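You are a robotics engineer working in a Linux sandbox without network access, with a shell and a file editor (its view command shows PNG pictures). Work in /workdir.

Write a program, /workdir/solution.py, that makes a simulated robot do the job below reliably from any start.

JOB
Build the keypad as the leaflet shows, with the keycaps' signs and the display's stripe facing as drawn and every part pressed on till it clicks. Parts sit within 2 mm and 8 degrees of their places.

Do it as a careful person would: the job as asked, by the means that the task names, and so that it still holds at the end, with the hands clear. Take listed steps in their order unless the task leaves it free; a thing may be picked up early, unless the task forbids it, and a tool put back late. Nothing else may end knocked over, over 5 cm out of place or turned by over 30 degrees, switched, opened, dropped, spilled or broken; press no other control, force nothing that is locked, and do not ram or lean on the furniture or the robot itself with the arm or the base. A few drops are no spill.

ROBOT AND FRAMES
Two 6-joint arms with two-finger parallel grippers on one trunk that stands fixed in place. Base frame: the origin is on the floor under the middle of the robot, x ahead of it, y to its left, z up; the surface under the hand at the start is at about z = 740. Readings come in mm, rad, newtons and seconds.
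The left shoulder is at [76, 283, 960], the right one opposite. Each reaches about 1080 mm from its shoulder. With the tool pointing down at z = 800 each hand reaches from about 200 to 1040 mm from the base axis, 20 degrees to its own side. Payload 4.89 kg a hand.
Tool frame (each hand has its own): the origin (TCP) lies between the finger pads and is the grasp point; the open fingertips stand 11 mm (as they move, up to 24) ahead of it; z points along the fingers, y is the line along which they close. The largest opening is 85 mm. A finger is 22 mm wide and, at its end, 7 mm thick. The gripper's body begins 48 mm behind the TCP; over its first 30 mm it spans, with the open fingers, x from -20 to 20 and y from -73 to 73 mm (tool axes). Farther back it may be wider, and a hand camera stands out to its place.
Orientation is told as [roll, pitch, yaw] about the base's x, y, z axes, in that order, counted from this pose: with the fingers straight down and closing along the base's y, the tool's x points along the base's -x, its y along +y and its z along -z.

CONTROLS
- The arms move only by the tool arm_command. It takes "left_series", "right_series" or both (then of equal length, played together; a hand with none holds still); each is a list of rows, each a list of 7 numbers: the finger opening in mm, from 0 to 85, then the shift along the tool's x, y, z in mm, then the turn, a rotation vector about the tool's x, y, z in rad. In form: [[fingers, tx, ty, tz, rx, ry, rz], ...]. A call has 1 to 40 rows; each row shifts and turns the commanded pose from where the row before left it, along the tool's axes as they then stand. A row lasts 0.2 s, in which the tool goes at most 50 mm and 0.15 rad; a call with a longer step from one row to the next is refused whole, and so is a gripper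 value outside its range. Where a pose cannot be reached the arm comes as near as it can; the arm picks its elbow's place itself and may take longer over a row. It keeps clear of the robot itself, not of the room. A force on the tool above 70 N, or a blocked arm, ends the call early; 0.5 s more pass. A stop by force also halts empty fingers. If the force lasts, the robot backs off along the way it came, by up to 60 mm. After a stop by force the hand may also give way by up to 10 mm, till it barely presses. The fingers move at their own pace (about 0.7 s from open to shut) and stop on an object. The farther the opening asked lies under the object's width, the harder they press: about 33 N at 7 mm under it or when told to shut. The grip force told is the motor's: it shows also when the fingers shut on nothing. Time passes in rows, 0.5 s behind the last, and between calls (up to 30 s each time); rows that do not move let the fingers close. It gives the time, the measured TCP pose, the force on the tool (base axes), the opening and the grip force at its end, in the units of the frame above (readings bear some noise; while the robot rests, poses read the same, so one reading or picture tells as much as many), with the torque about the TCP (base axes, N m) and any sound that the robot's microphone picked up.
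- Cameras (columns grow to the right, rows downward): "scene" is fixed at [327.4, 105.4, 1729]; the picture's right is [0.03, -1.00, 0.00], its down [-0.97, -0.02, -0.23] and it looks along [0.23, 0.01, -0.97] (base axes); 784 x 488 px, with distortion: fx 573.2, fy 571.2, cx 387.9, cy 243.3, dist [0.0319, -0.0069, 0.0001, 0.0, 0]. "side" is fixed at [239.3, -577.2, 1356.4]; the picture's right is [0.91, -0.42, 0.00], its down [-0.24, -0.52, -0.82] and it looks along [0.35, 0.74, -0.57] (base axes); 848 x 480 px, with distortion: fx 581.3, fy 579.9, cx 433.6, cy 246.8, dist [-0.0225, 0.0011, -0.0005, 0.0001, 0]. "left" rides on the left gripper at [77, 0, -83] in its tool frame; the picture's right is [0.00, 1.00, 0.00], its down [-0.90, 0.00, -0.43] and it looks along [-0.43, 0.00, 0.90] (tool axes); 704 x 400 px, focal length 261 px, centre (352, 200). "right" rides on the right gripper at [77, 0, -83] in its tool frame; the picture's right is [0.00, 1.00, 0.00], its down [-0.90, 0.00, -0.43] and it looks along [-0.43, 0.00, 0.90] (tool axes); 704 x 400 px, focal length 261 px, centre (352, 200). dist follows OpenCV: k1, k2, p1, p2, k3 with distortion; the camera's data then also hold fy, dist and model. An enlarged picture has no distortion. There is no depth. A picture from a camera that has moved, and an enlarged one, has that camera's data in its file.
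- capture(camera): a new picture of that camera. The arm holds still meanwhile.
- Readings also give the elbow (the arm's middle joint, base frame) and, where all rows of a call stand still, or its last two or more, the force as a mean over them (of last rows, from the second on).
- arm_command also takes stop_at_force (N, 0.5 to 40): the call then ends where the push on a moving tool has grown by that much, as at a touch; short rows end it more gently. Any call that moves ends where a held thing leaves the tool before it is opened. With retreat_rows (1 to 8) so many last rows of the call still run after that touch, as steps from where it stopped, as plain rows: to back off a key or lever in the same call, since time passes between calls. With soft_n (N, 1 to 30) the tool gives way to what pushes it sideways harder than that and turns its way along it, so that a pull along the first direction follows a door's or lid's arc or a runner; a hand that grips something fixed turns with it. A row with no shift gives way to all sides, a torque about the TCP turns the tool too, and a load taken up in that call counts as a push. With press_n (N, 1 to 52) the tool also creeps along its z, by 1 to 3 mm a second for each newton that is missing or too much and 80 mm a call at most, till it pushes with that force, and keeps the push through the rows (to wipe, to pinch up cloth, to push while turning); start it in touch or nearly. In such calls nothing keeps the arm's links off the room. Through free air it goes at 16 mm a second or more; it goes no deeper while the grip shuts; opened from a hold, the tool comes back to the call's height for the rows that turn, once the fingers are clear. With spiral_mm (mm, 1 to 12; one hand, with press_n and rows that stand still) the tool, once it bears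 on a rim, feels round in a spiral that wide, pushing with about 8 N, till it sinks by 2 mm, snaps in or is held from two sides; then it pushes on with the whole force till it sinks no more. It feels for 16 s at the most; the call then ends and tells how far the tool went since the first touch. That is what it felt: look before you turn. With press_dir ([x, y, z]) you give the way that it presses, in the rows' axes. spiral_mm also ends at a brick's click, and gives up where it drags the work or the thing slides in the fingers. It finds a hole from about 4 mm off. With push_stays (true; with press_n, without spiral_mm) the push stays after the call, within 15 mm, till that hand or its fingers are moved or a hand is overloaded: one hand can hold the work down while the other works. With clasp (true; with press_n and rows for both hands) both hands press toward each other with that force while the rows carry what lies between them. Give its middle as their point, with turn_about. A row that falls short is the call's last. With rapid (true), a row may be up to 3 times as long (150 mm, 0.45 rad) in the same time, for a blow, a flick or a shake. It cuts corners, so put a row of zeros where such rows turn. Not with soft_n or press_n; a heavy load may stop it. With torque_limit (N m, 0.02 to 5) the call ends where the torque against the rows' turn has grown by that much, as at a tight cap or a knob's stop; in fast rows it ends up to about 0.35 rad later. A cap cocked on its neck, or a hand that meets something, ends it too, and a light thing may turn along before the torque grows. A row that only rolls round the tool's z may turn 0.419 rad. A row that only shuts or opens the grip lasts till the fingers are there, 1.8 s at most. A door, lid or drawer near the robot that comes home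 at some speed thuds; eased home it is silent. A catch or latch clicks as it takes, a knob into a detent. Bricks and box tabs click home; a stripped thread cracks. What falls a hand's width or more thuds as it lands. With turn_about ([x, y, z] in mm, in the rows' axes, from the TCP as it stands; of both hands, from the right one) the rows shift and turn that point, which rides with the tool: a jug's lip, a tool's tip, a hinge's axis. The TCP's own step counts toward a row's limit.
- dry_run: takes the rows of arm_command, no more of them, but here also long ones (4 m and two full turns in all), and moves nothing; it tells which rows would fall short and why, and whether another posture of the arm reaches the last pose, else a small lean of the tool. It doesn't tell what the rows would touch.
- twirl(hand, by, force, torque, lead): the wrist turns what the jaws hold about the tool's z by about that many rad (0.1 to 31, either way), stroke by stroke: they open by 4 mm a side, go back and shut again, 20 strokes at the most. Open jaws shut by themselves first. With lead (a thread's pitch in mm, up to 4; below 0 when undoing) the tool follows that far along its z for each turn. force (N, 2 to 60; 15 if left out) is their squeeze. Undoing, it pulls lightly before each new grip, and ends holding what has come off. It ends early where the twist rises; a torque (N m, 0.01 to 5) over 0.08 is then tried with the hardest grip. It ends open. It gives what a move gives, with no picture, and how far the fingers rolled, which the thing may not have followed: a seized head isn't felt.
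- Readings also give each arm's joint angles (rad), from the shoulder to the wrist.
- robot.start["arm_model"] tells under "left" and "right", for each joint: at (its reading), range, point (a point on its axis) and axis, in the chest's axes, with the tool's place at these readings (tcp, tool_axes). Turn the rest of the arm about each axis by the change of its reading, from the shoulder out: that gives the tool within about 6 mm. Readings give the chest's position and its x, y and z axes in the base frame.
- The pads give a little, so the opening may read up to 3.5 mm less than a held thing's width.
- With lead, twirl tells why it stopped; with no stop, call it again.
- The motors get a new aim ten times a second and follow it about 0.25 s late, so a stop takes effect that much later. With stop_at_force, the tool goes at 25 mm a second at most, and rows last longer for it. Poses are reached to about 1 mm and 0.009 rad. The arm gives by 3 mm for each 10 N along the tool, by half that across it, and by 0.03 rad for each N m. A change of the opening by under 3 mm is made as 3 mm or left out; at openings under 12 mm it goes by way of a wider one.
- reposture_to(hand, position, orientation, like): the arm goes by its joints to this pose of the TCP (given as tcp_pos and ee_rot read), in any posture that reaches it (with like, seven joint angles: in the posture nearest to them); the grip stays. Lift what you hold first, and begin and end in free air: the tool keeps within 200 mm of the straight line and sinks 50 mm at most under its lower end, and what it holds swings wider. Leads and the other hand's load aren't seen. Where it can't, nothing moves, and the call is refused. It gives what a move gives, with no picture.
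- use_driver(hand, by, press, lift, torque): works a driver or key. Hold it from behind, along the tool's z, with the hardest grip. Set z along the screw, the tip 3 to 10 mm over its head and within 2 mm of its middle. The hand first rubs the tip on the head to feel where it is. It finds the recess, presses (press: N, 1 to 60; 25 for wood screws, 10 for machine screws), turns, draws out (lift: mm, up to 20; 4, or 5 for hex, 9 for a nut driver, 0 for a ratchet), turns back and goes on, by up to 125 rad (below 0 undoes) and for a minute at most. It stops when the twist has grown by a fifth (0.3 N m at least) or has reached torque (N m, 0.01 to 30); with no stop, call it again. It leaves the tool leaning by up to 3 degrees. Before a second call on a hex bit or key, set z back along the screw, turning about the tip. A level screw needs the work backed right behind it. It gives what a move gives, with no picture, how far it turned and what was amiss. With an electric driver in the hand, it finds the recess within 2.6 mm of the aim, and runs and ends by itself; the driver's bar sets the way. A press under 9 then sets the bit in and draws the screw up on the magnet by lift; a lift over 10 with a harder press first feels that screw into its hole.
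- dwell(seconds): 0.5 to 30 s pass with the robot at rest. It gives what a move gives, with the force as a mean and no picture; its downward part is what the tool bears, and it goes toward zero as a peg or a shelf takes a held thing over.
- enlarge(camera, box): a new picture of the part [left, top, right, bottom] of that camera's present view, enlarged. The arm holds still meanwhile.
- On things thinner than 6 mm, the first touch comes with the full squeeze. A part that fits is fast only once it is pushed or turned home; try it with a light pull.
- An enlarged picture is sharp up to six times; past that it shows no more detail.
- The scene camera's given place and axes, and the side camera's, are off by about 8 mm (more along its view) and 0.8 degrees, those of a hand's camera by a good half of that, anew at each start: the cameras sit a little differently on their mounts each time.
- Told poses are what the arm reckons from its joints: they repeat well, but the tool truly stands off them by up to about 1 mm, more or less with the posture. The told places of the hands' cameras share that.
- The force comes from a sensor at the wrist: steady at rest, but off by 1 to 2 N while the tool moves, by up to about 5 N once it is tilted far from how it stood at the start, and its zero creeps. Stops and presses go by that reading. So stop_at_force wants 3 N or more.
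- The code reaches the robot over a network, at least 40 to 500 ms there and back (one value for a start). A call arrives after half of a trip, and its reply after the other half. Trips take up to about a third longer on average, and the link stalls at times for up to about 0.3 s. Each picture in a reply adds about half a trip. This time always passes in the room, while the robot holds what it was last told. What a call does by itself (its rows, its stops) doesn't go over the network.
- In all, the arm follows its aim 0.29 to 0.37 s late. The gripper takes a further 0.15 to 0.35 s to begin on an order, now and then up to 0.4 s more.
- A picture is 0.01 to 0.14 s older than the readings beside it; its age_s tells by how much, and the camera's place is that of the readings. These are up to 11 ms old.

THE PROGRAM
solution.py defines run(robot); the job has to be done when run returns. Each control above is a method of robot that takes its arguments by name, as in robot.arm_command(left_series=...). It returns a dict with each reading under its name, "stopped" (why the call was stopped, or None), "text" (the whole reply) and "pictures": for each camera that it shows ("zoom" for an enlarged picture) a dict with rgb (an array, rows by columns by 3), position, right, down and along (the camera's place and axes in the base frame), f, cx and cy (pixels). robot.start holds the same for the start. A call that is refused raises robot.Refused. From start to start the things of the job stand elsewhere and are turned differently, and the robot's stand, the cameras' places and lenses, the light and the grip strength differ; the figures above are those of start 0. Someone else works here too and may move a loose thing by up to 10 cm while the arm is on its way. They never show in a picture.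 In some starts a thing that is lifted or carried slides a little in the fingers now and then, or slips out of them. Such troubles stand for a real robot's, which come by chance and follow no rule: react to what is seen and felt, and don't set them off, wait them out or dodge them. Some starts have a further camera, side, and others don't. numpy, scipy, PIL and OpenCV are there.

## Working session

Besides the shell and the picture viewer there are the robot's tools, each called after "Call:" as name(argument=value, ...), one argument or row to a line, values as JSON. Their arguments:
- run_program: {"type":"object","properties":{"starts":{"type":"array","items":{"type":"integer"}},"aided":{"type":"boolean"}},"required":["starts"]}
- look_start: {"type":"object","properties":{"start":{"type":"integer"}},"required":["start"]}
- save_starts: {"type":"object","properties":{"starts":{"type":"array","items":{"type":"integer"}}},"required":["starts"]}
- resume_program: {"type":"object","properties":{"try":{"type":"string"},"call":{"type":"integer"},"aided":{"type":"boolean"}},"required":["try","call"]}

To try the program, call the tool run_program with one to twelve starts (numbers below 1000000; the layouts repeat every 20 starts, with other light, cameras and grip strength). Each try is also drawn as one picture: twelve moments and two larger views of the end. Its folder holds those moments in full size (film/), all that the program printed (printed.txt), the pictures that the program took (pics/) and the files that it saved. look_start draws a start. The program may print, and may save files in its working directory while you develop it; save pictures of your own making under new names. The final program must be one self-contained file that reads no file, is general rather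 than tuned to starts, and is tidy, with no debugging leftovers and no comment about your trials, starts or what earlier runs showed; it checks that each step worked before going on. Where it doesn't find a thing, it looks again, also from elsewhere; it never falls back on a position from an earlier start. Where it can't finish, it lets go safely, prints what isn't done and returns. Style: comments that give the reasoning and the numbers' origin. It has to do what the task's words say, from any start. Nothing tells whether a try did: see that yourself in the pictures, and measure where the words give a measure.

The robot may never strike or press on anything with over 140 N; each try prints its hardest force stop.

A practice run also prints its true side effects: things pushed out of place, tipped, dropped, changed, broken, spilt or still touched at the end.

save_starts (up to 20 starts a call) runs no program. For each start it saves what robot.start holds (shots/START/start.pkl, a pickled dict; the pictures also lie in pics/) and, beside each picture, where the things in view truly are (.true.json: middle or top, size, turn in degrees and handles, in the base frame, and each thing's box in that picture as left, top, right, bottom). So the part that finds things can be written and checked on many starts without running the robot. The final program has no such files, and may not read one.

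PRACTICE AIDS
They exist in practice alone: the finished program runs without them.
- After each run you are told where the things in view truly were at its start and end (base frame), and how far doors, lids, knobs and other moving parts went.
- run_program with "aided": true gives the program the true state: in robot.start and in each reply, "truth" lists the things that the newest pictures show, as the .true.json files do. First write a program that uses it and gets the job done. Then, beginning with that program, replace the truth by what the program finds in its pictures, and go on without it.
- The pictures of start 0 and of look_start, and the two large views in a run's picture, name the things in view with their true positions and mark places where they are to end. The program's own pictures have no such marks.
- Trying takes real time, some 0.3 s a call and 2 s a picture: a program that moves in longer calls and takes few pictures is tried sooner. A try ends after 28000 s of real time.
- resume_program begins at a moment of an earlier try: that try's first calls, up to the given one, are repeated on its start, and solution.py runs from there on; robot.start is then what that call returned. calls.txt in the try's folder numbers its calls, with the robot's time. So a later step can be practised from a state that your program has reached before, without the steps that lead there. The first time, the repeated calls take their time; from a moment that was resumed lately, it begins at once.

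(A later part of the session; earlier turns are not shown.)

```bash
cd /workdir; cat src/c_hand.py; cat src/dbg.py; cat mk.sh; ls runs | tail -14; ls runs/041_start300 | head; cat runs/041_start300/printed.txt
```

```text
# ---------------------------------------------------------------- one arm

TIPS = 24.2  # the fingertips stand this far ahead of the TCP at small openings
TOOL_AXES = np.array([-1.0, 1.0, -1.0])  # the tool's axes in the hand's frame
OVER_FINGERS = (132, 0, 572, 250)  # the part of a hand camera's picture that open fingers leave free


class Astray(Exception):
    """A part has slipped out, has been put aside or can't be taken: it has to be looked for."""

    def __init__(self, near, hemmed_in=False):
        self.near, self.hemmed_in = np.array(near[:2]), hemmed_in


class Hand:
    """An arm. Its frame lies between the fingertips: z up the fingers, y along their closing
    line, x away from the camera. With the fingers straight down, only its yaw is left."""

    def __init__(self, robot, side):
        self.robot, self.side = robot, side
        self.sign = 1 if side == "left" else -1
        self.read(robot.start)
        self.aim, self.yaw = self.pose.copy(), yaw_of(self.pose)
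        self.opening = min(self.gap, 85.0)
        told = robot.start["pictures"][side]
        camera = pose(told["position"])
        axes = np.array([told["right"], told["down"], told["along"]]).T
        camera[:3, :3] = Rotation.from_matrix(axes).as_matrix()
        self.mount = inverse(self.pose) @ camera  # up to 10 mm off until it is calibrated
        self.lens = told["f"], np.array([told["cx"], told["cy"]])
        self.plate_z = TABLE_Z + CASE_HEIGHT
        self.calibrated = False
        self.holding = False
        self.clicks = 0  # parts heard to snap home, less those heard to pop out again

    def read(self, reply):
        roll, pitch, yaw = reply[self.side + "_ee_rot"]
        self.pose = pose(reply[self.side + "_tcp_pos"], yaw, pitch, roll) @ pose((0, 0, -TIPS))
        self.gap = reply[self.side + "_finger_gap"]
        self.force = np.array(reply[self.side + "_ft_force"])

    @property
    def at(self):
        return self.pose[:3, 3]

    def fingers(self):
        """The pads (7 mm thick), their backs and their links as convex solids in the hand's frame."""
        inner = self.gap / 2
        lift = np.interp(self.gap, (22, 40, 60, 85), (0, 1.5, 5.5, 13))  # they swing up as they open
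        profiles = (((0, 0), (7, 0), (7, 45), (0, 45)),
                    ((5, 6), (11, 6), (14, 12), (16, 50), (5, 50)),
                    ((5, 34), (20, 34), (60 - inner, 66), (-inner, 66)))
        return [np.array([(x, side * (inner + out), z + lift) for x in (-11, 11) for out, z in profile])
                for side in (-1, 1) for profile in profiles]

    def twist(self, at, yaw):
        """The wrist's angle for this yaw over this point. It is 0 along the way from the shoulder."""
        return wrap(yaw - math.atan2(at[1] - 283 * self.sign, at[0] - 76))

    def wrist_yaw(self, frame):
        """The yaw of a pose, give or take the full turns that bring it within the wrist's range."""
        at = frame[:3, 3]
        return self.twist(at, yaw_of(frame)) - self.twist(at, 0)

    def command(self, rows, **options):
        series = {self.side + "_series": np.array(rows, float).tolist()}
        reply = self.robot.arm_command(**series, **options)
        self.read(reply)
        heard = str(reply.get("heard"))
        self.clicks += heard.count("snap") + heard.count("click") - heard.count("pop")
        dbg_call(self, rows, options, reply)  #DBG
        return reply

    def move(self, target, opening=None, step=45.0, **options):
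        """Go straight to a pose, at most step mm and 0.14 rad a row. True if nothing stopped the hand."""
        if opening is not None:
            self.opening = opening
        here, there = (frame @ pose((0, 0, TIPS)) for frame in (self.aim, target))
        # Yaw and lean are blended apart, so that the wrist never takes the way over its stop.
        yaw = self.wrist_yaw(target)
        start, end = (np.r_[frame[:3, 3], angle, turn_of(pose(yaw=-angle) @ frame)]
                      for frame, angle in ((here, self.yaw), (there, yaw)))
        way = end - start
        count = math.ceil(max(1, norm(way[:3]) / step, (abs(way[3]) + norm(way[4:])) / 0.14))
        path = [nudged(pose(stage[:3], stage[3]), np.r_[0, 0, 0, stage[4:]])
                for stage in np.linspace(start, end, count + 1)]
        changes = [inverse(before) @ after for before, after in zip(path, path[1:])]
        rows = [[self.opening, *each[:3, 3] * TOOL_AXES, *turn_of(each) * TOOL_AXES] for each in changes]
        free = not any(self.command(rows[n:n + 40], **options)["stopped"] for n in range(0, count, 40))
        self.aim = target.copy()
        self.follow_readings(free)
        self.check_hold()
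        return free

    def follow_readings(self, free):
        """Rows are steps from the commanded pose, which isn't told. A stop puts it where the hand is;
        else keep the reckoning of it within the 0.7 mm and 0.007 rad by which the arm may stand off."""
        if not free:
            self.aim = self.pose.copy()
        elif norm(self.force) < 4:  # under a load the arm gives way
            off = inverse(self.pose) @ self.aim
            limit = np.repeat((0.7, 0.007), 3)
            self.aim = nudged(self.pose, np.clip(np.r_[off[:3, 3], turn_of(off)], -limit, limit))
        self.yaw = self.wrist_yaw(self.aim)

    def check_hold(self):
        if self.holding and self.gap < 3:
            self.holding = False
            print("EVENT lost", self.at)  #DBG
            print(f"A part has slipped out of the {self.side} hand; it will be looked for.")
            raise Astray(self.at)

    def settle(self, target, **options):
        """Move, then aim off by what is left: the arm only stops on a grid of about 1 mm."""
        free = self.move(target, **options)
        for _ in range(2):
            miss = target[:3, 3] - self.at
            if not free or abs(miss).max() < 0.6:
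                break
            free = self.move(shifted(self.aim, *(0.8 * miss * (abs(miss) >= 0.6))))
        return free

    def grip(self, opening):
        self.opening = opening
        self.command([[opening, 0, 0, 0, 0, 0, 0]])
        self.holding = opening == 0 and self.gap > 3

    def touch(self, depth):
        """Go down slowly until the hand meets something, by at most depth."""
        self.move(shifted(self.aim, z=-depth), step=1.5, stop_at_force=6)

    def press(self, clicks, floor, force=38):
        """Push down until so many clicks are counted, the force is passed or the hand is under floor.

        Push fits take 30 N at most. A step of 1.7 mm adds 4.5 N, near the trunk up to 11 N.
        The arm is a spring that pushes outward with a third of its load, enough to drag the
        case or to pry a switch loose, so each step also gives way sideways.
        """
        for _ in range(14):
            if self.clicks >= clicks or self.force[2] > force or self.at[2] < floor:
                break
            self.move(shifted(self.aim, *(0.13 * self.force[:2]), -1.7))
        self.move(self.pose if self.force[2] > 4 else self.aim)  # takes the load off

    def look(self, point, zoom):
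        """An enlarged picture round a point."""
        f, centre = self.lens
        local = apply(inverse(self.pose @ self.mount), point)
        half = centre / zoom
        middle = np.clip(local[:2] / local[2] * f + centre, half, 2 * centre - half)
        return self.enlarge([*(middle - half), *(middle + half)])

    def enlarge(self, box):
        reply = self.robot.enlarge(camera=self.side, box=[float(v) for v in box])
        dbg_view(self, reply["pictures"]["zoom"])  #DBG
        return View(reply["pictures"]["zoom"], self)

import pickle,builtins,time
_T0=time.time()
_LOG=open('log.txt','w',buffering=1) if __name__!='solution' else None
def print(*a,**k):
    builtins.print(*a,**k,file=_LOG)
    if str(a[0]).startswith(DBG['say']): builtins.print(DBG['n'],DBG['tag'],*a)
np.set_printoptions(suppress=True,linewidth=200,precision=2)
DBG=dict(views=[],n=0,tag='',cases=[],truth=None,grasp={},say=('Not ','The keypad'))
def P6(T): return '(%.1f %.1f %.1f | %.1f %.1f %.1f)'%(*T[:3,3],*np.degrees(Rotation.from_matrix(T[:3,:3]).as_euler('xyz')))
def dbg_call(h,rows,options,r):
    DBG['n']+=1; DBG['truth']=r.get('truth')
    snd='HEARD '+str(r['heard']) if r.get('heard') else ''
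    print('   #%d'%DBG['n'],h.side[0],len(rows),P6(h.pose),'gap',h.gap,'F',h.force,options or '',(r['stopped'] or '')[:95],snd)
def dbg_view(h,pic):
    DBG['n']+=1; print('   #%d view %d'%(DBG['n'],len(DBG['views'])))
    DBG['views'].append(dict(n=DBG['n'],pic={k:v for k,v in pic.items() if k!='rgb'},side=h.side,pose=h.pose.copy(),gap=h.gap,mount=h.mount.copy(),tag=DBG['tag']))
def dbg_save(job=None):
    pickle.dump(dict(views=DBG['views'],cases=DBG['cases'],mounts={h.side:h.mount for h in job.hands} if job else None),open('log.pkl','wb'))
def dbg_state(job,hand,kind,near,nviews,**more):
    if time.time()-_T0>1500: raise Trouble('test time is up')
    DBG['cases'].append(dict(case=job.case.copy(),done=len(job.done),loose=[(s.kind.name,s.at.copy()) for s in job.loose],leaflet=job.leaflet,kind=kind.name,near=np.array(near),plate_z=hand.plate_z,views=list(range(len(DBG['views'])-nviews,len(DBG['views']))),truth=DBG['truth'],**more))
#!/bin/bash
cd /workdir
if [ "$1" = final ]; then cat src/a_geometry.py src/b_vision.py src/b2_stray.py src/c_hand.py src/d_job.py | grep -v '#DBG' > solution.py
else cat src/a_geometry.py src/dbg.py src/b_vision.py src/b2_stray.py src/c_hand.py src/d_job.py $1 > solution.py; fi
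python3 -c "import solution"
040_start19
040_start2
040_start5
040_start8
041_start300
041_start301
041_start302
041_start303
041_start304
041_start305
041_start306
041_start307
041_start308
041_start309
calls.txt
film
film.png
pics
printed.txt
solution.py
A part has slipped out of the left hand; it will be looked for.
A part has slipped out of the right hand; it will be looked for.
The keypad is built.
```

```bash
cd /workdir; cat src/a_geometry.py src/b_vision.py
```

```text
"""Build the keypad of the leaflet: eight switches, the display, eight keycaps, two knobs.

The hand cameras do all the seeing, each calibrated on the case first. Parts are told apart by
colour from high up, and measured close up by laying a model's outline on the picture's edges.
Over its place a part is measured again in the fingers, as is the case; then it is set in and
pressed until it clicks. A part that slips out is searched for, picked up however it lies, and
stood on the table to be taken anew.

Units are mm, rad and N. A pose is a 4 x 4 matrix. A part's origin is the middle of its
underside. The case's is the middle of its plate, with x toward the leaflet's right and y toward
the display.
"""
import itertools
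import math
from dataclasses import dataclass

import cv2
import numpy as np
from numpy.linalg import inv as inverse
from numpy.linalg import norm
from scipy.ndimage import gaussian_filter1d, map_coordinates
from scipy.optimize import least_squares
from scipy.spatial import ConvexHull
from scipy.spatial.transform import Rotation
from scipy.stats import siegelslopes

QUARTER = math.pi / 2
TABLE_Z = 740.0  # as told; each hand then feels the true height of the case's plate
TABLE_EDGE = 310  # nearer to the robot than this, what shows may be the floor or the robot's foot


# ---------------------------------------------------------------- poses

def pose(at=(0, 0, 0), yaw=0.0, pitch=0.0, roll=0.0):
    result = np.eye(4)
    result[:3, :3] = Rotation.from_euler("xyz", (roll, pitch, yaw)).as_matrix()
    result[:3, 3] = at
    return result


def shifted(frame, x=0.0, y=0.0, z=0.0):
    """The pose moved along the base's axes."""
    return pose((x, y, z)) @ frame


def nudged(frame, change):
    """The pose moved along and turned about its own axes: change is (shift, rotation vector)."""
    step = np.eye(4)
    step[:3, :3] = cv2.Rodrigues(np.asarray(change[3:], float))[0]
    step[:3, 3] = change[:3]
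    return frame @ step


def apply(frame, points):
    return np.asarray(points, float) @ frame[:3, :3].T + frame[:3, 3]


def yaw_of(frame):
    return math.atan2(frame[1, 0], frame[0, 0])


def turn_of(frame):
    return Rotation.from_matrix(frame[:3, :3]).as_rotvec()


def wrap(angle, period=2 * math.pi):
    return (angle + period / 2) % period - period / 2


def full_circle(step):
    return np.arange(round(2 * math.pi / step)) * step


def apart(a, b):
    """Distance as seen from above."""
    return math.hypot(a[0] - b[0], a[1] - b[1])


# ---------------------------------------------------------------- the things of the job
# Sizes are from calibrated close-ups of the parts, good to about 0.2 mm.

def level(corners, z):
    return np.c_[np.asarray(corners, float), np.full(len(corners), z)]


def rectangle(width, depth, z=0, middle=(0, 0)):
    return level(np.array([[-1, -1], [1, -1], [1, 1], [-1, 1]]) * (width / 2, depth / 2) + middle, z)


def circle(diameter, z=0, corners=24):
    angles = full_circle(2 * math.pi / corners)
    return level(np.c_[np.cos(angles), np.sin(angles)] * diameter / 2, z)


def drum(diameter, height, corners=24):
    return np.vstack([circle(diameter, z, corners) for z in (0, height)])


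def block(*storeys):
    """A convex solid from (width, depth, z) storeys, its upright edges rounded off by 0.3 mm."""
    return np.vstack([rectangle(w - dw, d - dd, z) for w, d, z in storeys for dw, dd in ((0.6, 0), (0, 0.6))])


def facing(polygon):
    """1 if a level polygon runs anticlockwise as seen from above, else -1."""
    return np.sign(cv2.contourArea(polygon[:, :2].astype("f4"), True))


@dataclass
class Shape:
    solids: list  # convex solids, topmost first: their outlines show
    marks: list  # level polygons, anticlockwise as seen from where they show
    paints: tuple = ()  # of the solids, then of the marks
    piece: float = 2.0  # edges are measured in pieces this long
    slack: float = 0.25  # a piece fits if it lies this near an edge in the picture


@dataclass(eq=False)
class Kind:
    name: str
    shape: Shape
    colours: dict  # mm^2 of each colour that the part shows from high up
    period: float  # it looks the same after this turn (0: after any turn)
    grip_turn: float  # the fingers can take it again after this turn
    width: float  # between the faces that are gripped
    opening: float  # of the fingers on the way down: 5 mm to spare on each side
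    tip_z: float  # height of the fingertips on the part
    radius: float
    height: float
    zoom: float = 5.0  # of a close-up that holds it whole

    def body(self, frame):
        return apply(frame, np.vstack(self.shape.solids))

    def middle(self, frame):
        return apply(frame, (0, 0, self.height / 2))


def keycap(colour, sign, ink, period, colours):
    # With the tips 5.5 mm up the cap, the fingers' thick backs (from 6.5 mm above the tips)
    # pass over the neighbouring caps, while the upright skirt is still held.
    solid = block((17.9, 17.9, 0), (17.9, 17.9, 6.9), (15.7, 15.7, 9.9))
    socket = rectangle(6.4, 6.4, 0.8)[::-1]
    shape = Shape([solid], [level(np.array(sign)[:, :2], 10.4), socket], (colour, ink, colour))
    return Kind(colour + " keycap", shape, colours, period, grip_turn=QUARTER, width=17.5, opening=28,
                tip_z=5.5, radius=12.7, height=10.4)


ARROW = [(4.2, 0), (-3.1, 4.2), (-3.1, -4.2)]  # points along the cap's x
CROSS = [(x * c - y * s, x * s + y * c) for c, s in ((1, 0), (0, 1), (-1, 0), (0, -1))
         for x, y in ((4.5, -1.3), (4.5, 1.3), (1.3, 1.3))]
RED = keycap("red", circle(7.5, 0, 14), "white", QUARTER, dict(red=250, white=25))
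YELLOW = keycap("yellow", ARROW, "black", 4 * QUARTER, dict(gold=380, sign=30))
WHITE = keycap("white", CROSS, "black", QUARTER, dict(white=300, sign=30))
PURPLE = keycap("purple", rectangle(9.1, 2.7), "white", 2 * QUARTER, dict(purple=260, white=40))
BLUE = keycap("blue", ARROW, "white", 4 * QUARTER, dict(blue=260, white=110))
ORANGE = keycap("orange", ARROW, "black", 4 * QUARTER, dict(orange=340, sign=30))
GREEN = keycap("green", ARROW, "white", 4 * QUARTER, dict(green=280, white=20))
BLACK = keycap("black", rectangle(6.8, 6.8), "white", QUARTER, dict(dark=230, white=60))

# The fingers hold a switch's housing with their tips 4.5 to 6.8 mm up: lower they meet the
# flange, higher they ride up the taper.
SWITCH = Kind("switch",
              Shape([block((5.95, 5.95, 11.1), (5.95, 5.95, 13.9), (4.7, 4.7, 15)),
                     block((14.5, 14.5, 6.1), (14.5, 14.5, 8.9), (11.6, 11.6, 11.1)),
                     block((15.5, 15.5, 5), (15.5, 15.5, 6.1)),
                     block((11.5, 11.5, 0), (13.5, 13.5, 1.5), (13.5, 13.5, 5))],
                    [], ("red", "white", "black", "black")),
              dict(white=135, red=22, dark=5), period=QUARTER, grip_turn=QUARTER, width=14.8, opening=25,
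              tip_z=5.6, radius=11.0, height=15.0)
DISPLAY = Kind("display",
               Shape([block((43.9, 21.8, 5), (43.9, 21.8, 12.9)),
                      block((38, 16, 0), (40, 18, 1.4), (40, 18, 5))],
                     [rectangle(40.4, 4.9, 13.8, (0, 7.5))], ("black", "black", "orange"), piece=3.0),
               dict(dark=600, orange=280), period=4 * QUARTER, grip_turn=2 * QUARTER, width=21.9, opening=32,
               tip_z=7.0, radius=24.6, height=13.8, zoom=3.5)
KNOB = Kind("knob", Shape([drum(21.4, 16)], [circle(6.4, 0, 10)[::-1]], ("brass", "brass"), piece=3.0),
            dict(gold=420), period=0.0, grip_turn=QUARTER / 3, width=21.2, opening=32,
            tip_z=7.0, radius=10.8, height=16.0)
KINDS = (SWITCH, DISPLAY, KNOB, RED, YELLOW, WHITE, PURPLE, BLUE, ORANGE, GREEN, BLACK)

CASE_SIZE = (136.2, 112.1)
CASE_HEIGHT = 19.6
KEYS = [(x, y) for y in (-8, -36) for x in (-40.5, -13.5, 13.5, 40.5)]  # back row first
SLOT = (0, 31)
SHAFTS = [(-46, 31), (46, 31)]
HOLES = [rectangle(40.4, 18.4, 0, SLOT)] + [rectangle(14.2, 14.2, 0, key) for key in KEYS]
# The arm's 1 mm of error in height changes so large a thing's size in the picture by 0.5 mm a side.
CASE = Shape([], [rectangle(*CASE_SIZE)] + HOLES, piece=5.0, slack=0.5)

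# The leaflet is an A3 sheet that leans back by 21 degrees on a stand. These are points all over
# it, with 5 mm to spare at each end, from the middle of its foot.
LEAFLET = np.array([(x, y, z) for x, z in (*np.linspace((0, 0), (106, 277), 16), (200, 0))
                    for y in np.linspace(-215, 215, 23)])


# ---------------------------------------------------------------- measuring in a picture

class View:
    """A picture of a hand camera, with the pose of the hand that took it."""

    def __init__(self, picture, hand):
        self.rgb = picture["rgb"]
        self.lab = cv2.cvtColor(self.rgb.astype("f4") / 255, cv2.COLOR_RGB2Lab)
        self.size = np.array(self.rgb.shape[1::-1])
        self.f = picture["f"]
        self.centre = np.array([picture["cx"], picture["cy"]]) - 0.5  # to pixel middles
        self.hand, self.hand_pose = hand, hand.pose.copy()
        self.hidden = np.zeros(self.rgb.shape[:2], "u1")
        for finger in hand.fingers():
            self.hide(apply(self.hand_pose, finger))

    @property
    def camera(self):
        return self.hand_pose @ self.hand.mount

    def project(self, points):
        camera = self.camera
        local = (points - camera[:3, 3]) @ camera[:3, :3]
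        return local[..., :2] / np.maximum(local[..., 2:], 1) * self.f + self.centre

    def on_level(self, pixels, z):
        """Where the rays through these pixels meet the height z."""
        camera = self.camera
        flat = (np.asarray(pixels, float) - self.centre) / self.f
        rays = flat @ camera[:3, :2].T + camera[:3, 2]
        return camera[:3, 3] + rays * (z - camera[2, 3]) / rays[..., 2:]

    def scale(self, point=None):
        """Pixels per mm at this point, or on the table in the picture's middle."""
        camera = self.camera
        point = self.on_level(self.size / 2, TABLE_Z) if point is None else point
        return self.f / max((point - camera[:3, 3]) @ camera[:3, 2], 1)

    def silhouette(self, solid):
        """The outline (pixels) round those of a convex solid's points that are before the camera."""
        ahead = solid[apply(inverse(self.camera), solid)[:, 2] > 30]
        pixels = self.project(ahead) if len(ahead) else [(-9, -9)]
        return cv2.convexHull(np.clip(pixels, -9000, 9000).astype("i4"))

    def hide(self, solid):
        """Take no edge from what this convex solid covers, nor from just beside it."""
        hull = self.silhouette(solid)
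        cv2.fillConvexPoly(self.hidden, hull, 1)
        cv2.polylines(self.hidden, [hull], True, 1, 7)

    def contains(self, pixels):
        return ((pixels > 6) & (pixels < self.size - 7)).all(-1)

    def shows(self, pixels):
        x, y = np.clip(pixels, 0, self.size - 1).astype(int).T
        return self.contains(pixels) & (self.hidden[y, x] == 0)


class Overhead(View):
    """A view redrawn as from straight above, 2 mm a pixel: true for all at the middle's height."""

    camera = None

    def __init__(self, view, middle, radius):
        self.camera, self.f = pose(middle + (0, 0, 1000), roll=math.pi), 500
        self.size = np.array([round(radius)] * 2)
        self.centre = self.size / 2
        pixels = view.project(self.on_level(np.indices(self.size)[::-1].transpose(1, 2, 0), middle[2]))
        smooth = cv2.GaussianBlur(view.lab, (0, 0), 0.7 * view.scale(middle))
        self.lab = cv2.remap(smooth, pixels.astype("f4"), None, cv2.INTER_LINEAR,
                             borderMode=cv2.BORDER_REPLICATE)
        self.hidden = (~view.shows(pixels.reshape(-1, 2))).reshape(self.size).astype("u1")


def outline(view, shape, frame, covered_too=False):
    """The two ends (in the shape's frame) of each short piece of edge that the view shows."""
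    starts, ends, hulls = [], [], []
    eye = apply(inverse(frame), view.camera[:3, 3])
    for index, corners in enumerate(shape.solids[::1 if eye[2] > 0 else -1] + shape.marks):
        solid = index < len(shape.solids)
        if solid:
            pixels = view.project(apply(frame, corners)).astype("f4")
            order = cv2.convexHull(pixels, returnPoints=False)[:, 0]
            corners = corners[order]
        elif facing(corners) * (eye - corners[0])[2] < 0.2 * norm(eye):  # seen edge on, or from behind
            continue
        sides = np.roll(corners, -1, 0) - corners
        lengths = norm(sides, axis=1)
        counts = np.where(lengths < 0.9, 0, np.maximum(1, np.rint(lengths / shape.piece))).astype(int)
        side = np.repeat(np.arange(len(corners)), counts)
        step = sides[side] / counts[side, None]
        middle = corners[side] + step * (np.concatenate([np.arange(n) for n in counts]) + 0.5)[:, None]
        spots = view.project(apply(frame, middle))
        seen = view.contains(spots) if covered_too else view.shows(spots)
        if solid:
            for nearer in hulls:
                seen &= [cv2.pointPolygonTest(nearer, spot, True) < -2 for spot in spots.tolist()]
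            hulls.append(pixels[order])
        starts.append((middle - 0.4 * step)[seen])
        ends.append((middle + 0.4 * step)[seen])
    return np.vstack(starts), np.vstack(ends)


def search(view, shape, frames, radius):
    """Of these poses, each shifted level by up to radius, the one that lies best on edges."""
    scale = view.scale(frames[0][:3, 3])
    stride = max(1, round(radius * scale / 45))  # keeps the shifts to about 90 x 90
    steps = math.ceil(radius * scale / stride)
    smooth = cv2.GaussianBlur(view.lab, (0, 0), max(1.2, stride, 0.25 * scale))
    dx, dy = (cv2.Sobel(smooth, cv2.CV_32F, *order) for order in ((1, 0), (0, 1)))
    pad = steps * stride
    strength = []
    for angle in np.arange(8) * math.pi / 8:
        # The root keeps a few strong edges from outvoting many weak ones.
        across = np.sqrt(norm(dx * math.cos(angle) + dy * math.sin(angle), axis=2))
        strength.append(np.pad(across * (view.hidden == 0), pad))
    best, best_score = frames[0], 0
    for frame in frames:
        a, b = (view.project(apply(frame, end)) for end in outline(view, shape, frame, True))
        ways = np.rint((np.arctan2(*(b - a).T[::-1]) + QUARTER) / (math.pi / 8)).astype(int) % 8
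        score = np.zeros((2 * steps + 1,) * 2, "f4")
        for way, (x, y) in zip(ways, np.rint((a + b) / 2).astype(int)):
            score += strength[way][y:y + 2 * pad + 1:stride, x:x + 2 * pad + 1:stride]
        score /= len(a) + 5
        if score.max() > best_score:
            row, column = np.unravel_index(score.argmax(), score.shape)
            pixel = view.project(frame[:3, 3]) + np.array([column, row]) * stride - pad
            best, best_score = frame.copy(), score.max()
            best[:3, 3] = view.on_level(pixel, frame[2, 3])
    return best


class Edges:
    """For each piece of a shape's outline, the colour edge within reach (pixels) of it in one view."""

    def __init__(self, view, shape, frame, reach):
        starts, ends = outline(view, shape, frame)
        self.view, self.expected = view, len(starts)
        self.points, self.pixels, self.normals = np.zeros((0, 3)), np.zeros((0, 2)), np.zeros((0, 2))
        if not self.expected:
            return
        a, b = view.project(apply(frame, starts)), view.project(apply(frame, ends))
        normals = (b - a)[:, ::-1] * (1, -1) / norm(b - a, axis=1, keepdims=True)
        offsets = np.arange(-reach - 3, reach + 3.01, 0.5)
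        along = a[:, None] + (b - a)[:, None] * np.linspace(0, 1, 5)[:, None]
        samples = along[:, :, None] + normals[:, None, None] * offsets[:, None]
        profiles = cv2.remap(view.lab, samples.reshape(-1, len(offsets), 2).astype("f4"), None,
                             cv2.INTER_LINEAR, borderMode=cv2.BORDER_REPLICATE)
        profiles = profiles.reshape(len(a), 5, -1, 3).mean(1)
        slope = 2 * norm(gaussian_filter1d(profiles, 2, axis=1, order=1), axis=2)
        peaks = (slope >= np.roll(slope, 1, 1)) & (slope >= np.roll(slope, -1, 1)) & (abs(offsets) <= reach)
        nearness = np.exp(-0.5 * (offsets / (0.8 * reach)) ** 2)
        rows, peak = np.arange(len(a)), np.maximum((slope * peaks * nearness).argmax(1), 1)
        before, top, after = (slope[rows, peak + k] for k in (-1, 0, 1))  # a parabola gives the fraction
        offset = offsets[peak] + 0.25 * (before - after) / np.minimum(before - 2 * top + after, -1e-6)
        found = peaks[rows, peak] & (top > 1.2)  # Lab units per pixel; grain and wood stay under it
        self.points = ((starts + ends) / 2)[found]
        self.pixels = ((a + b) / 2 + normals * offset[:, None])[found]
        self.normals = normals[found]

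    def misses(self, frame):
        """How far (pixels) the outline at this pose lies from the edges."""
        return ((self.view.project(apply(frame, self.points)) - self.pixels) * self.normals).sum(1)


def fit(views, shape, frame, doubt, reach=1.2):
    """Refine a pose on the edges within reach (mm); also give the share of outline that fits.

    doubt says how far the pose may be off along and about its own axes; 0 holds that fixed.
    """
    doubt = np.asarray(doubt, float)
    free = doubt > 0
    start, change = frame, np.zeros(6)

    def errors(values):
        change[free] = values
        trial = nudged(start, change)
        return np.concatenate([each.misses(trial) for each in edges] + [values / doubt[free]])

    for narrowing in (1, 0.6, 0.35, 0.25):
        edges = [Edges(view, shape, frame, max(2.0, narrowing * reach * view.scale(frame[:3, 3])))
                 for view in views]
        change[free] = least_squares(errors, change[free], loss="cauchy", f_scale=1.5 * narrowing + 0.3,
                                     x_scale=doubt[free], max_nfev=20).x
        frame = nudged(start, change)
    good = sum((abs(each.misses(frame)) < max(1.0, shape.slack * each.view.scale(frame[:3, 3]))).sum()
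               for each in edges)
    return frame, good / max(sum(each.expected for each in edges), 12)


# ---------------------------------------------------------------- telling parts by colour

WOOD = np.array([0.16, 0.32, 5.0], "f4")  # the table's tint in plain light


def tints(view):
    """log(red / green), log(green / blue) and log brightness, less those of the wood around.

    That takes out the camera's cast and the light's fall-off.
    """
    log = np.log(cv2.GaussianBlur(view.rgb.astype("f4"), (0, 0), 0.8) + 4)
    tint = np.dstack([log[..., 0] - log[..., 1], log[..., 1] - log[..., 2], log.mean(2)])
    woody = (abs(tint - WOOD) < (0.14, 0.16, 1.2)).all(2)
    usual = np.median(tint[woody], 0) if woody.sum() > 500 else WOOD
    wood = (norm((tint - usual)[..., :2], axis=2) < 0.1) & (tint[..., 2] > usual[2] - 0.7)

    def spread(image):
        small = cv2.resize(image.astype("f4"), None, fx=1 / 8, fy=1 / 8, interpolation=cv2.INTER_AREA)
        return cv2.GaussianBlur(small, (0, 0), 4)

    local = (spread(tint * wood[..., None]) + 0.002 * usual) / (spread(wood)[..., None] + 0.002)
    return tint - cv2.resize(local, tuple(view.size))


def colour_masks(tint):
    """Limits halfway between the parts' tints. Gold covers yellow and brass, also in glare."""
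    a, b, light = tint.transpose(2, 0, 1)
    glare = (light > 0.15) & (a < -0.08) & (b > -0.08)
    return dict(red=(a > 0.4) & (b < 0.15 * a),
                orange=(a > 0.27) & (b > 0.2 * a) & (a > 0.4 * b),
                gold=((b > 0.22) & (a > -0.3) & (a < 0.4 * b)) | glare,
                green=(a < -0.4) & (b > 0),
                blue=(b < -0.55) & (a < -0.22),
                purple=(b < -0.55) & (a > 0.03),
                white=(abs(a + 0.14) < 0.16) & (b < -0.13) & (b > -0.5) & (light > -0.4),
                dark=(light < -0.75) & (abs(a + 0.1) < 0.3) & (abs(b + 0.2) < 0.35))


@dataclass(eq=False)
class Sighting:
    kind: Kind
    at: np.ndarray


def patches(view):
    """Each patch that isn't wood, as its rim in pixels; with the picture's tints and colours."""
    tint = tints(view)
    masks = colour_masks(tint)
    foreign = np.any(list(masks.values()), 0) | (tint[..., 1] < -0.15)
    foreign = cv2.morphologyEx(foreign.astype("u1"), cv2.MORPH_CLOSE, np.ones((3, 3)))
    rims = cv2.findContours(foreign * (view.hidden == 0), cv2.RETR_EXTERNAL, cv2.CHAIN_APPROX_NONE)[0]
    return [rim[:, 0] for rim in rims if len(rim) >= 12], tint, masks


def large_patches(views):
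    """The patches on the table that outsize any part, as (view, rim at table height, middle, sides)."""
    for view in views:
        for rim in patches(view)[0]:
            flat = view.on_level(rim, TABLE_Z)[:, :2]
            middle, sides, _ = cv2.minAreaRect(flat.astype("f4"))
            if max(sides) > 90 and min(sides) > 20 and abs(middle[1]) < 450 and middle[0] > TABLE_EDGE - 30:
                yield view, flat, middle, sides


def find_leaflet(views):
    """Points all over the leaflet. Its foot is the near side of the long patches at the table's back."""
    rims = [flat for _, flat, middle, sides in large_patches(views) if max(sides) > 200 and middle[0] > 650]
    if not rims:
        return LEAFLET + (2000, 0, TABLE_Z)  # what a survey doesn't show is out of the hands' way
    x, y = np.vstack(rims).T
    strips = np.unique(y // 10) * 10 + 5
    slope, offset = siegelslopes([x[abs(y - strip) <= 5].min() for strip in strips], strips)
    foot = y[abs(x - offset - slope * y) < 5]
    middle = (foot.min() + foot.max()) / 2
    return apply(pose((offset + slope * middle, middle, TABLE_Z), -math.atan(slope)), LEAFLET)


def sightings(view):
    """The loose parts that lie whole in the view, named by how much of each colour they show."""
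    def flat(pixels):
        return view.on_level(pixels, TABLE_Z + 7)[:, :2].astype("f4")  # halfway up a part

    rims, tint, masks = patches(view)
    result = []
    for rim in rims:
        middle, sides, _ = cv2.minAreaRect(flat(rim))
        if max(sides) > 65 or min(sides) < 9 or not view.shows(rim).all():
            continue
        inside = cv2.fillConvexPoly(np.zeros_like(view.hidden), cv2.convexHull(rim), 1) > 0
        area = cv2.contourArea(cv2.convexHull(flat(rim)))
        shown = {name: mask[inside].mean() * area for name, mask in masks.items()}
        # A dark sign is too small to keep its tint, but it dims the middle of a bright top.
        x, y = view.project(circle(4, 0, 8) + (*middle, TABLE_Z + 9)).astype(int).T
        dimming = np.percentile(tint[..., 2][inside], 75) - tint[y, x, 2].min()
        shown["sign"] = 30 * (dimming > 0.6 and shown["dark"] < 0.2 * area)
        kind = min(KINDS, key=lambda k: sum((math.sqrt(shown[name]) - math.sqrt(k.colours.get(name, 0))) ** 2
                                            for name in shown))
        alone = cv2.contourArea(cv2.convexHull(flat(view.project(kind.body(pose((*middle, TABLE_Z)))))))
        if area < 1.4 * alone:  # blur adds up to a fifth, a part that touches it a half or more
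            result.append(Sighting(kind, np.array(middle)))
    return result
```

```bash
cd /workdir; sed -n 255,312p runs/041_start300/calls.txt | cut -c1-260; ls runs/041_start300/pics | wc -l; ls runs/041_start300/pics | grep png | tr '\n' ' ' | cut -c1-3500
```

```text
255 332.8 s arm_command
256 333.8 s arm_command
257 335.2 s arm_command
258 336.2 s arm_command
259 338.0 s arm_command
260 338.2 s enlarge
261 340.7 s arm_command
262 341.7 s arm_command
263 341.9 s enlarge
264 344.1 s arm_command
265 345.7 s arm_command
266 346.6 s arm_command
267 349.5 s arm_command
268 351.1 s arm_command
269 351.3 s enlarge
270 351.6 s enlarge
271 352.7 s arm_command
272 354.3 s arm_command
273 355.3 s arm_command
274 356.3 s arm_command
275 357.3 s arm_command
276 358.3 s arm_command
277 359.4 s arm_command
278 360.5 s arm_command
279 361.5 s arm_command
280 363.0 s arm_command
281 364.0 s arm_command
282 365.0 s arm_command
283 366.1 s arm_command
284 367.1 s arm_command
285 368.1 s arm_command
286 369.1 s arm_command
287 370.1 s arm_command
288 371.6 s arm_command
289 372.6 s arm_command
290 373.7 s arm_command
291 374.7 s arm_command
292 375.7 s arm_command
293 376.7 s arm_command
294 377.7 s arm_command
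295 378.7 s arm_command
296 379.7 s arm_command
297 380.7 s arm_command
298 381.7 s arm_command
299 383.1 s arm_command
300 384.2 s arm_command
301 387.4 s arm_command
302 390.6 s arm_command
303 390.7 s enlarge
304 393.1 s arm_command
305 394.1 s arm_command
306 394.3 s enlarge
307 396.4 s arm_command
308 397.4 s arm_command
309 398.8 s arm_command
310 399.9 s arm_command
311 402.3 s arm_command
312 403.5 s arm_command
430
000_left.png 000_right.png 000_scene.png 000_side.png 002_zoom.png 004_zoom.png 007_zoom.png 009_zoom.png 013_zoom.png 015_zoom.png 018_zoom.png 020_zoom.png 026_zoom.png 030_zoom.png 032_zoom.png 035_zoom.png 037_zoom.png 043_zoom.png 045_zoom.png 049_zoom.png 056_zoom.png 057_zoom.png 076_zoom.png 079_zoom.png 087_zoom.png 088_zoom.png 106_zoom.png 109_zoom.png 117_zoom.png 118_zoom.png 134_zoom.png 137_zoom.png 146_zoom.png 147_zoom.png 164_zoom.png 168_zoom.png 175_zoom.png 177_zoom.png 192_zoom.png 195_zoom.png 202_zoom.png 203_zoom.png 218_zoom.png 222_zoom.png 229_zoom.png 232_zoom.png 234_zoom.png 236_zoom.png 238_zoom.png 241_zoom.png 243_zoom.png 245_zoom.png 249_zoom.png 255_zoom.png 256_zoom.png 270_zoom.png 273_zoom.png 281_zoom.png 282_zoom.png 299_zoom.png 302_zoom.png 309_zoom.png 310_zoom.png 345_zoom.png 348_zoom.png 355_zoom.png 356_zoom.png 369_zoom.png 372_zoom.png 379_zoom.png 381_zoom.png 393_zoom.png 396_zoom.png 403_zoom.png 404_zoom.png 416_zoom.png 420_zoom.png 426_zoom.png 427_zoom.png 443_zoom.png 446_zoom.png 454_zoom.png 455_zoom.png 468_zoom.png 471_zoom.png 478_zoom.png 481_zoom.png 483_zoom.png 485_zoom.png 487_zoom.png 489_zoom.png 491_zoom.png 506_zoom.png 508_zoom.png 511_zoom.png 513_zoom.png 515_zoom.png 517_zoom.png 519_zoom.png 522_zoom.png 528_zoom.png 529_zoom.png 543_zoom.png 546_zoom.png 553_zoom.png 554_zoom.png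 556_zoom.png 559_zoom.png 560_zoom.png 572_zoom.png 575_zoom.png 582_zoom.png 583_zoom.png 596_zoom.png 600_zoom.png 607_zoom.png 608_zoom.png 620_zoom.png 623_zoom.png 630_zoom.png 631_zoom.png 643_zoom.png 645_zoom.png 647_zoom.png 649_zoom.png 651_zoom.png 653_zoom.png 655_zoom.png 657_zoom.png 659_zoom.png 661_zoom.png 664_zoom.png 666_zoom.png 668_zoom.png 684_zoom.png 686_zoom.png 688_zoom.png 690_zoom.png 692_zoom.png 695_zoom.png 697_zoom.png 708_zoom.png 710_zoom.png 712_zoom.png 714_zoom.png 716_zoom.png 718_zoom.png 721_zoom.png 733_zoom.png 735_zoom.png 737_zoom.png 739_zoom.png 741_zoom.png 744_zoom.png 746_zoom.png 756_zoom.png 758_zoom.png 760_zoom.png 762_zoom.png 764_zoom.png 766_zoom.png 768_zoom.png 779_zoom.png 781_zoom.png 783_zoom.png 785_zoom.png 787_zoom.png 789_zoom.png 791_zoom.png 802_zoom.png 804_zoom.png 806_zoom.png 808_zoom.png 810_zoom.png 812_zoom.png 814_zoom.png 820_zoom.png 822_zoom.png 824_zoom.png 826_zoom.png 829_zoom.png 831_zoom.png 833_zoom.png 844_zoom.png 846_zoom.png 848_zoom.png 850_zoom.png 852_zoom.png 854_zoom.png 856_zoom.png 858_zoom.png 870_zoom.png 872_zoom.png 874_zoom.png 876_zoom.png 878_zoom.png 880_zoom.png 882_zoom.png 888_zoom.png 891_zoom.png 893_zoom.png 895_zoom.png 897_zoom.png 899_zoom.png 901_zoom.png 903_zoom.png 905_zoom.png 920_zoom.png 922_zoom.png 924_zoom.png 926_zoom.png 928_zoom.png 930_zoom.png 933_zoom.png 935_zoom.png 
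```

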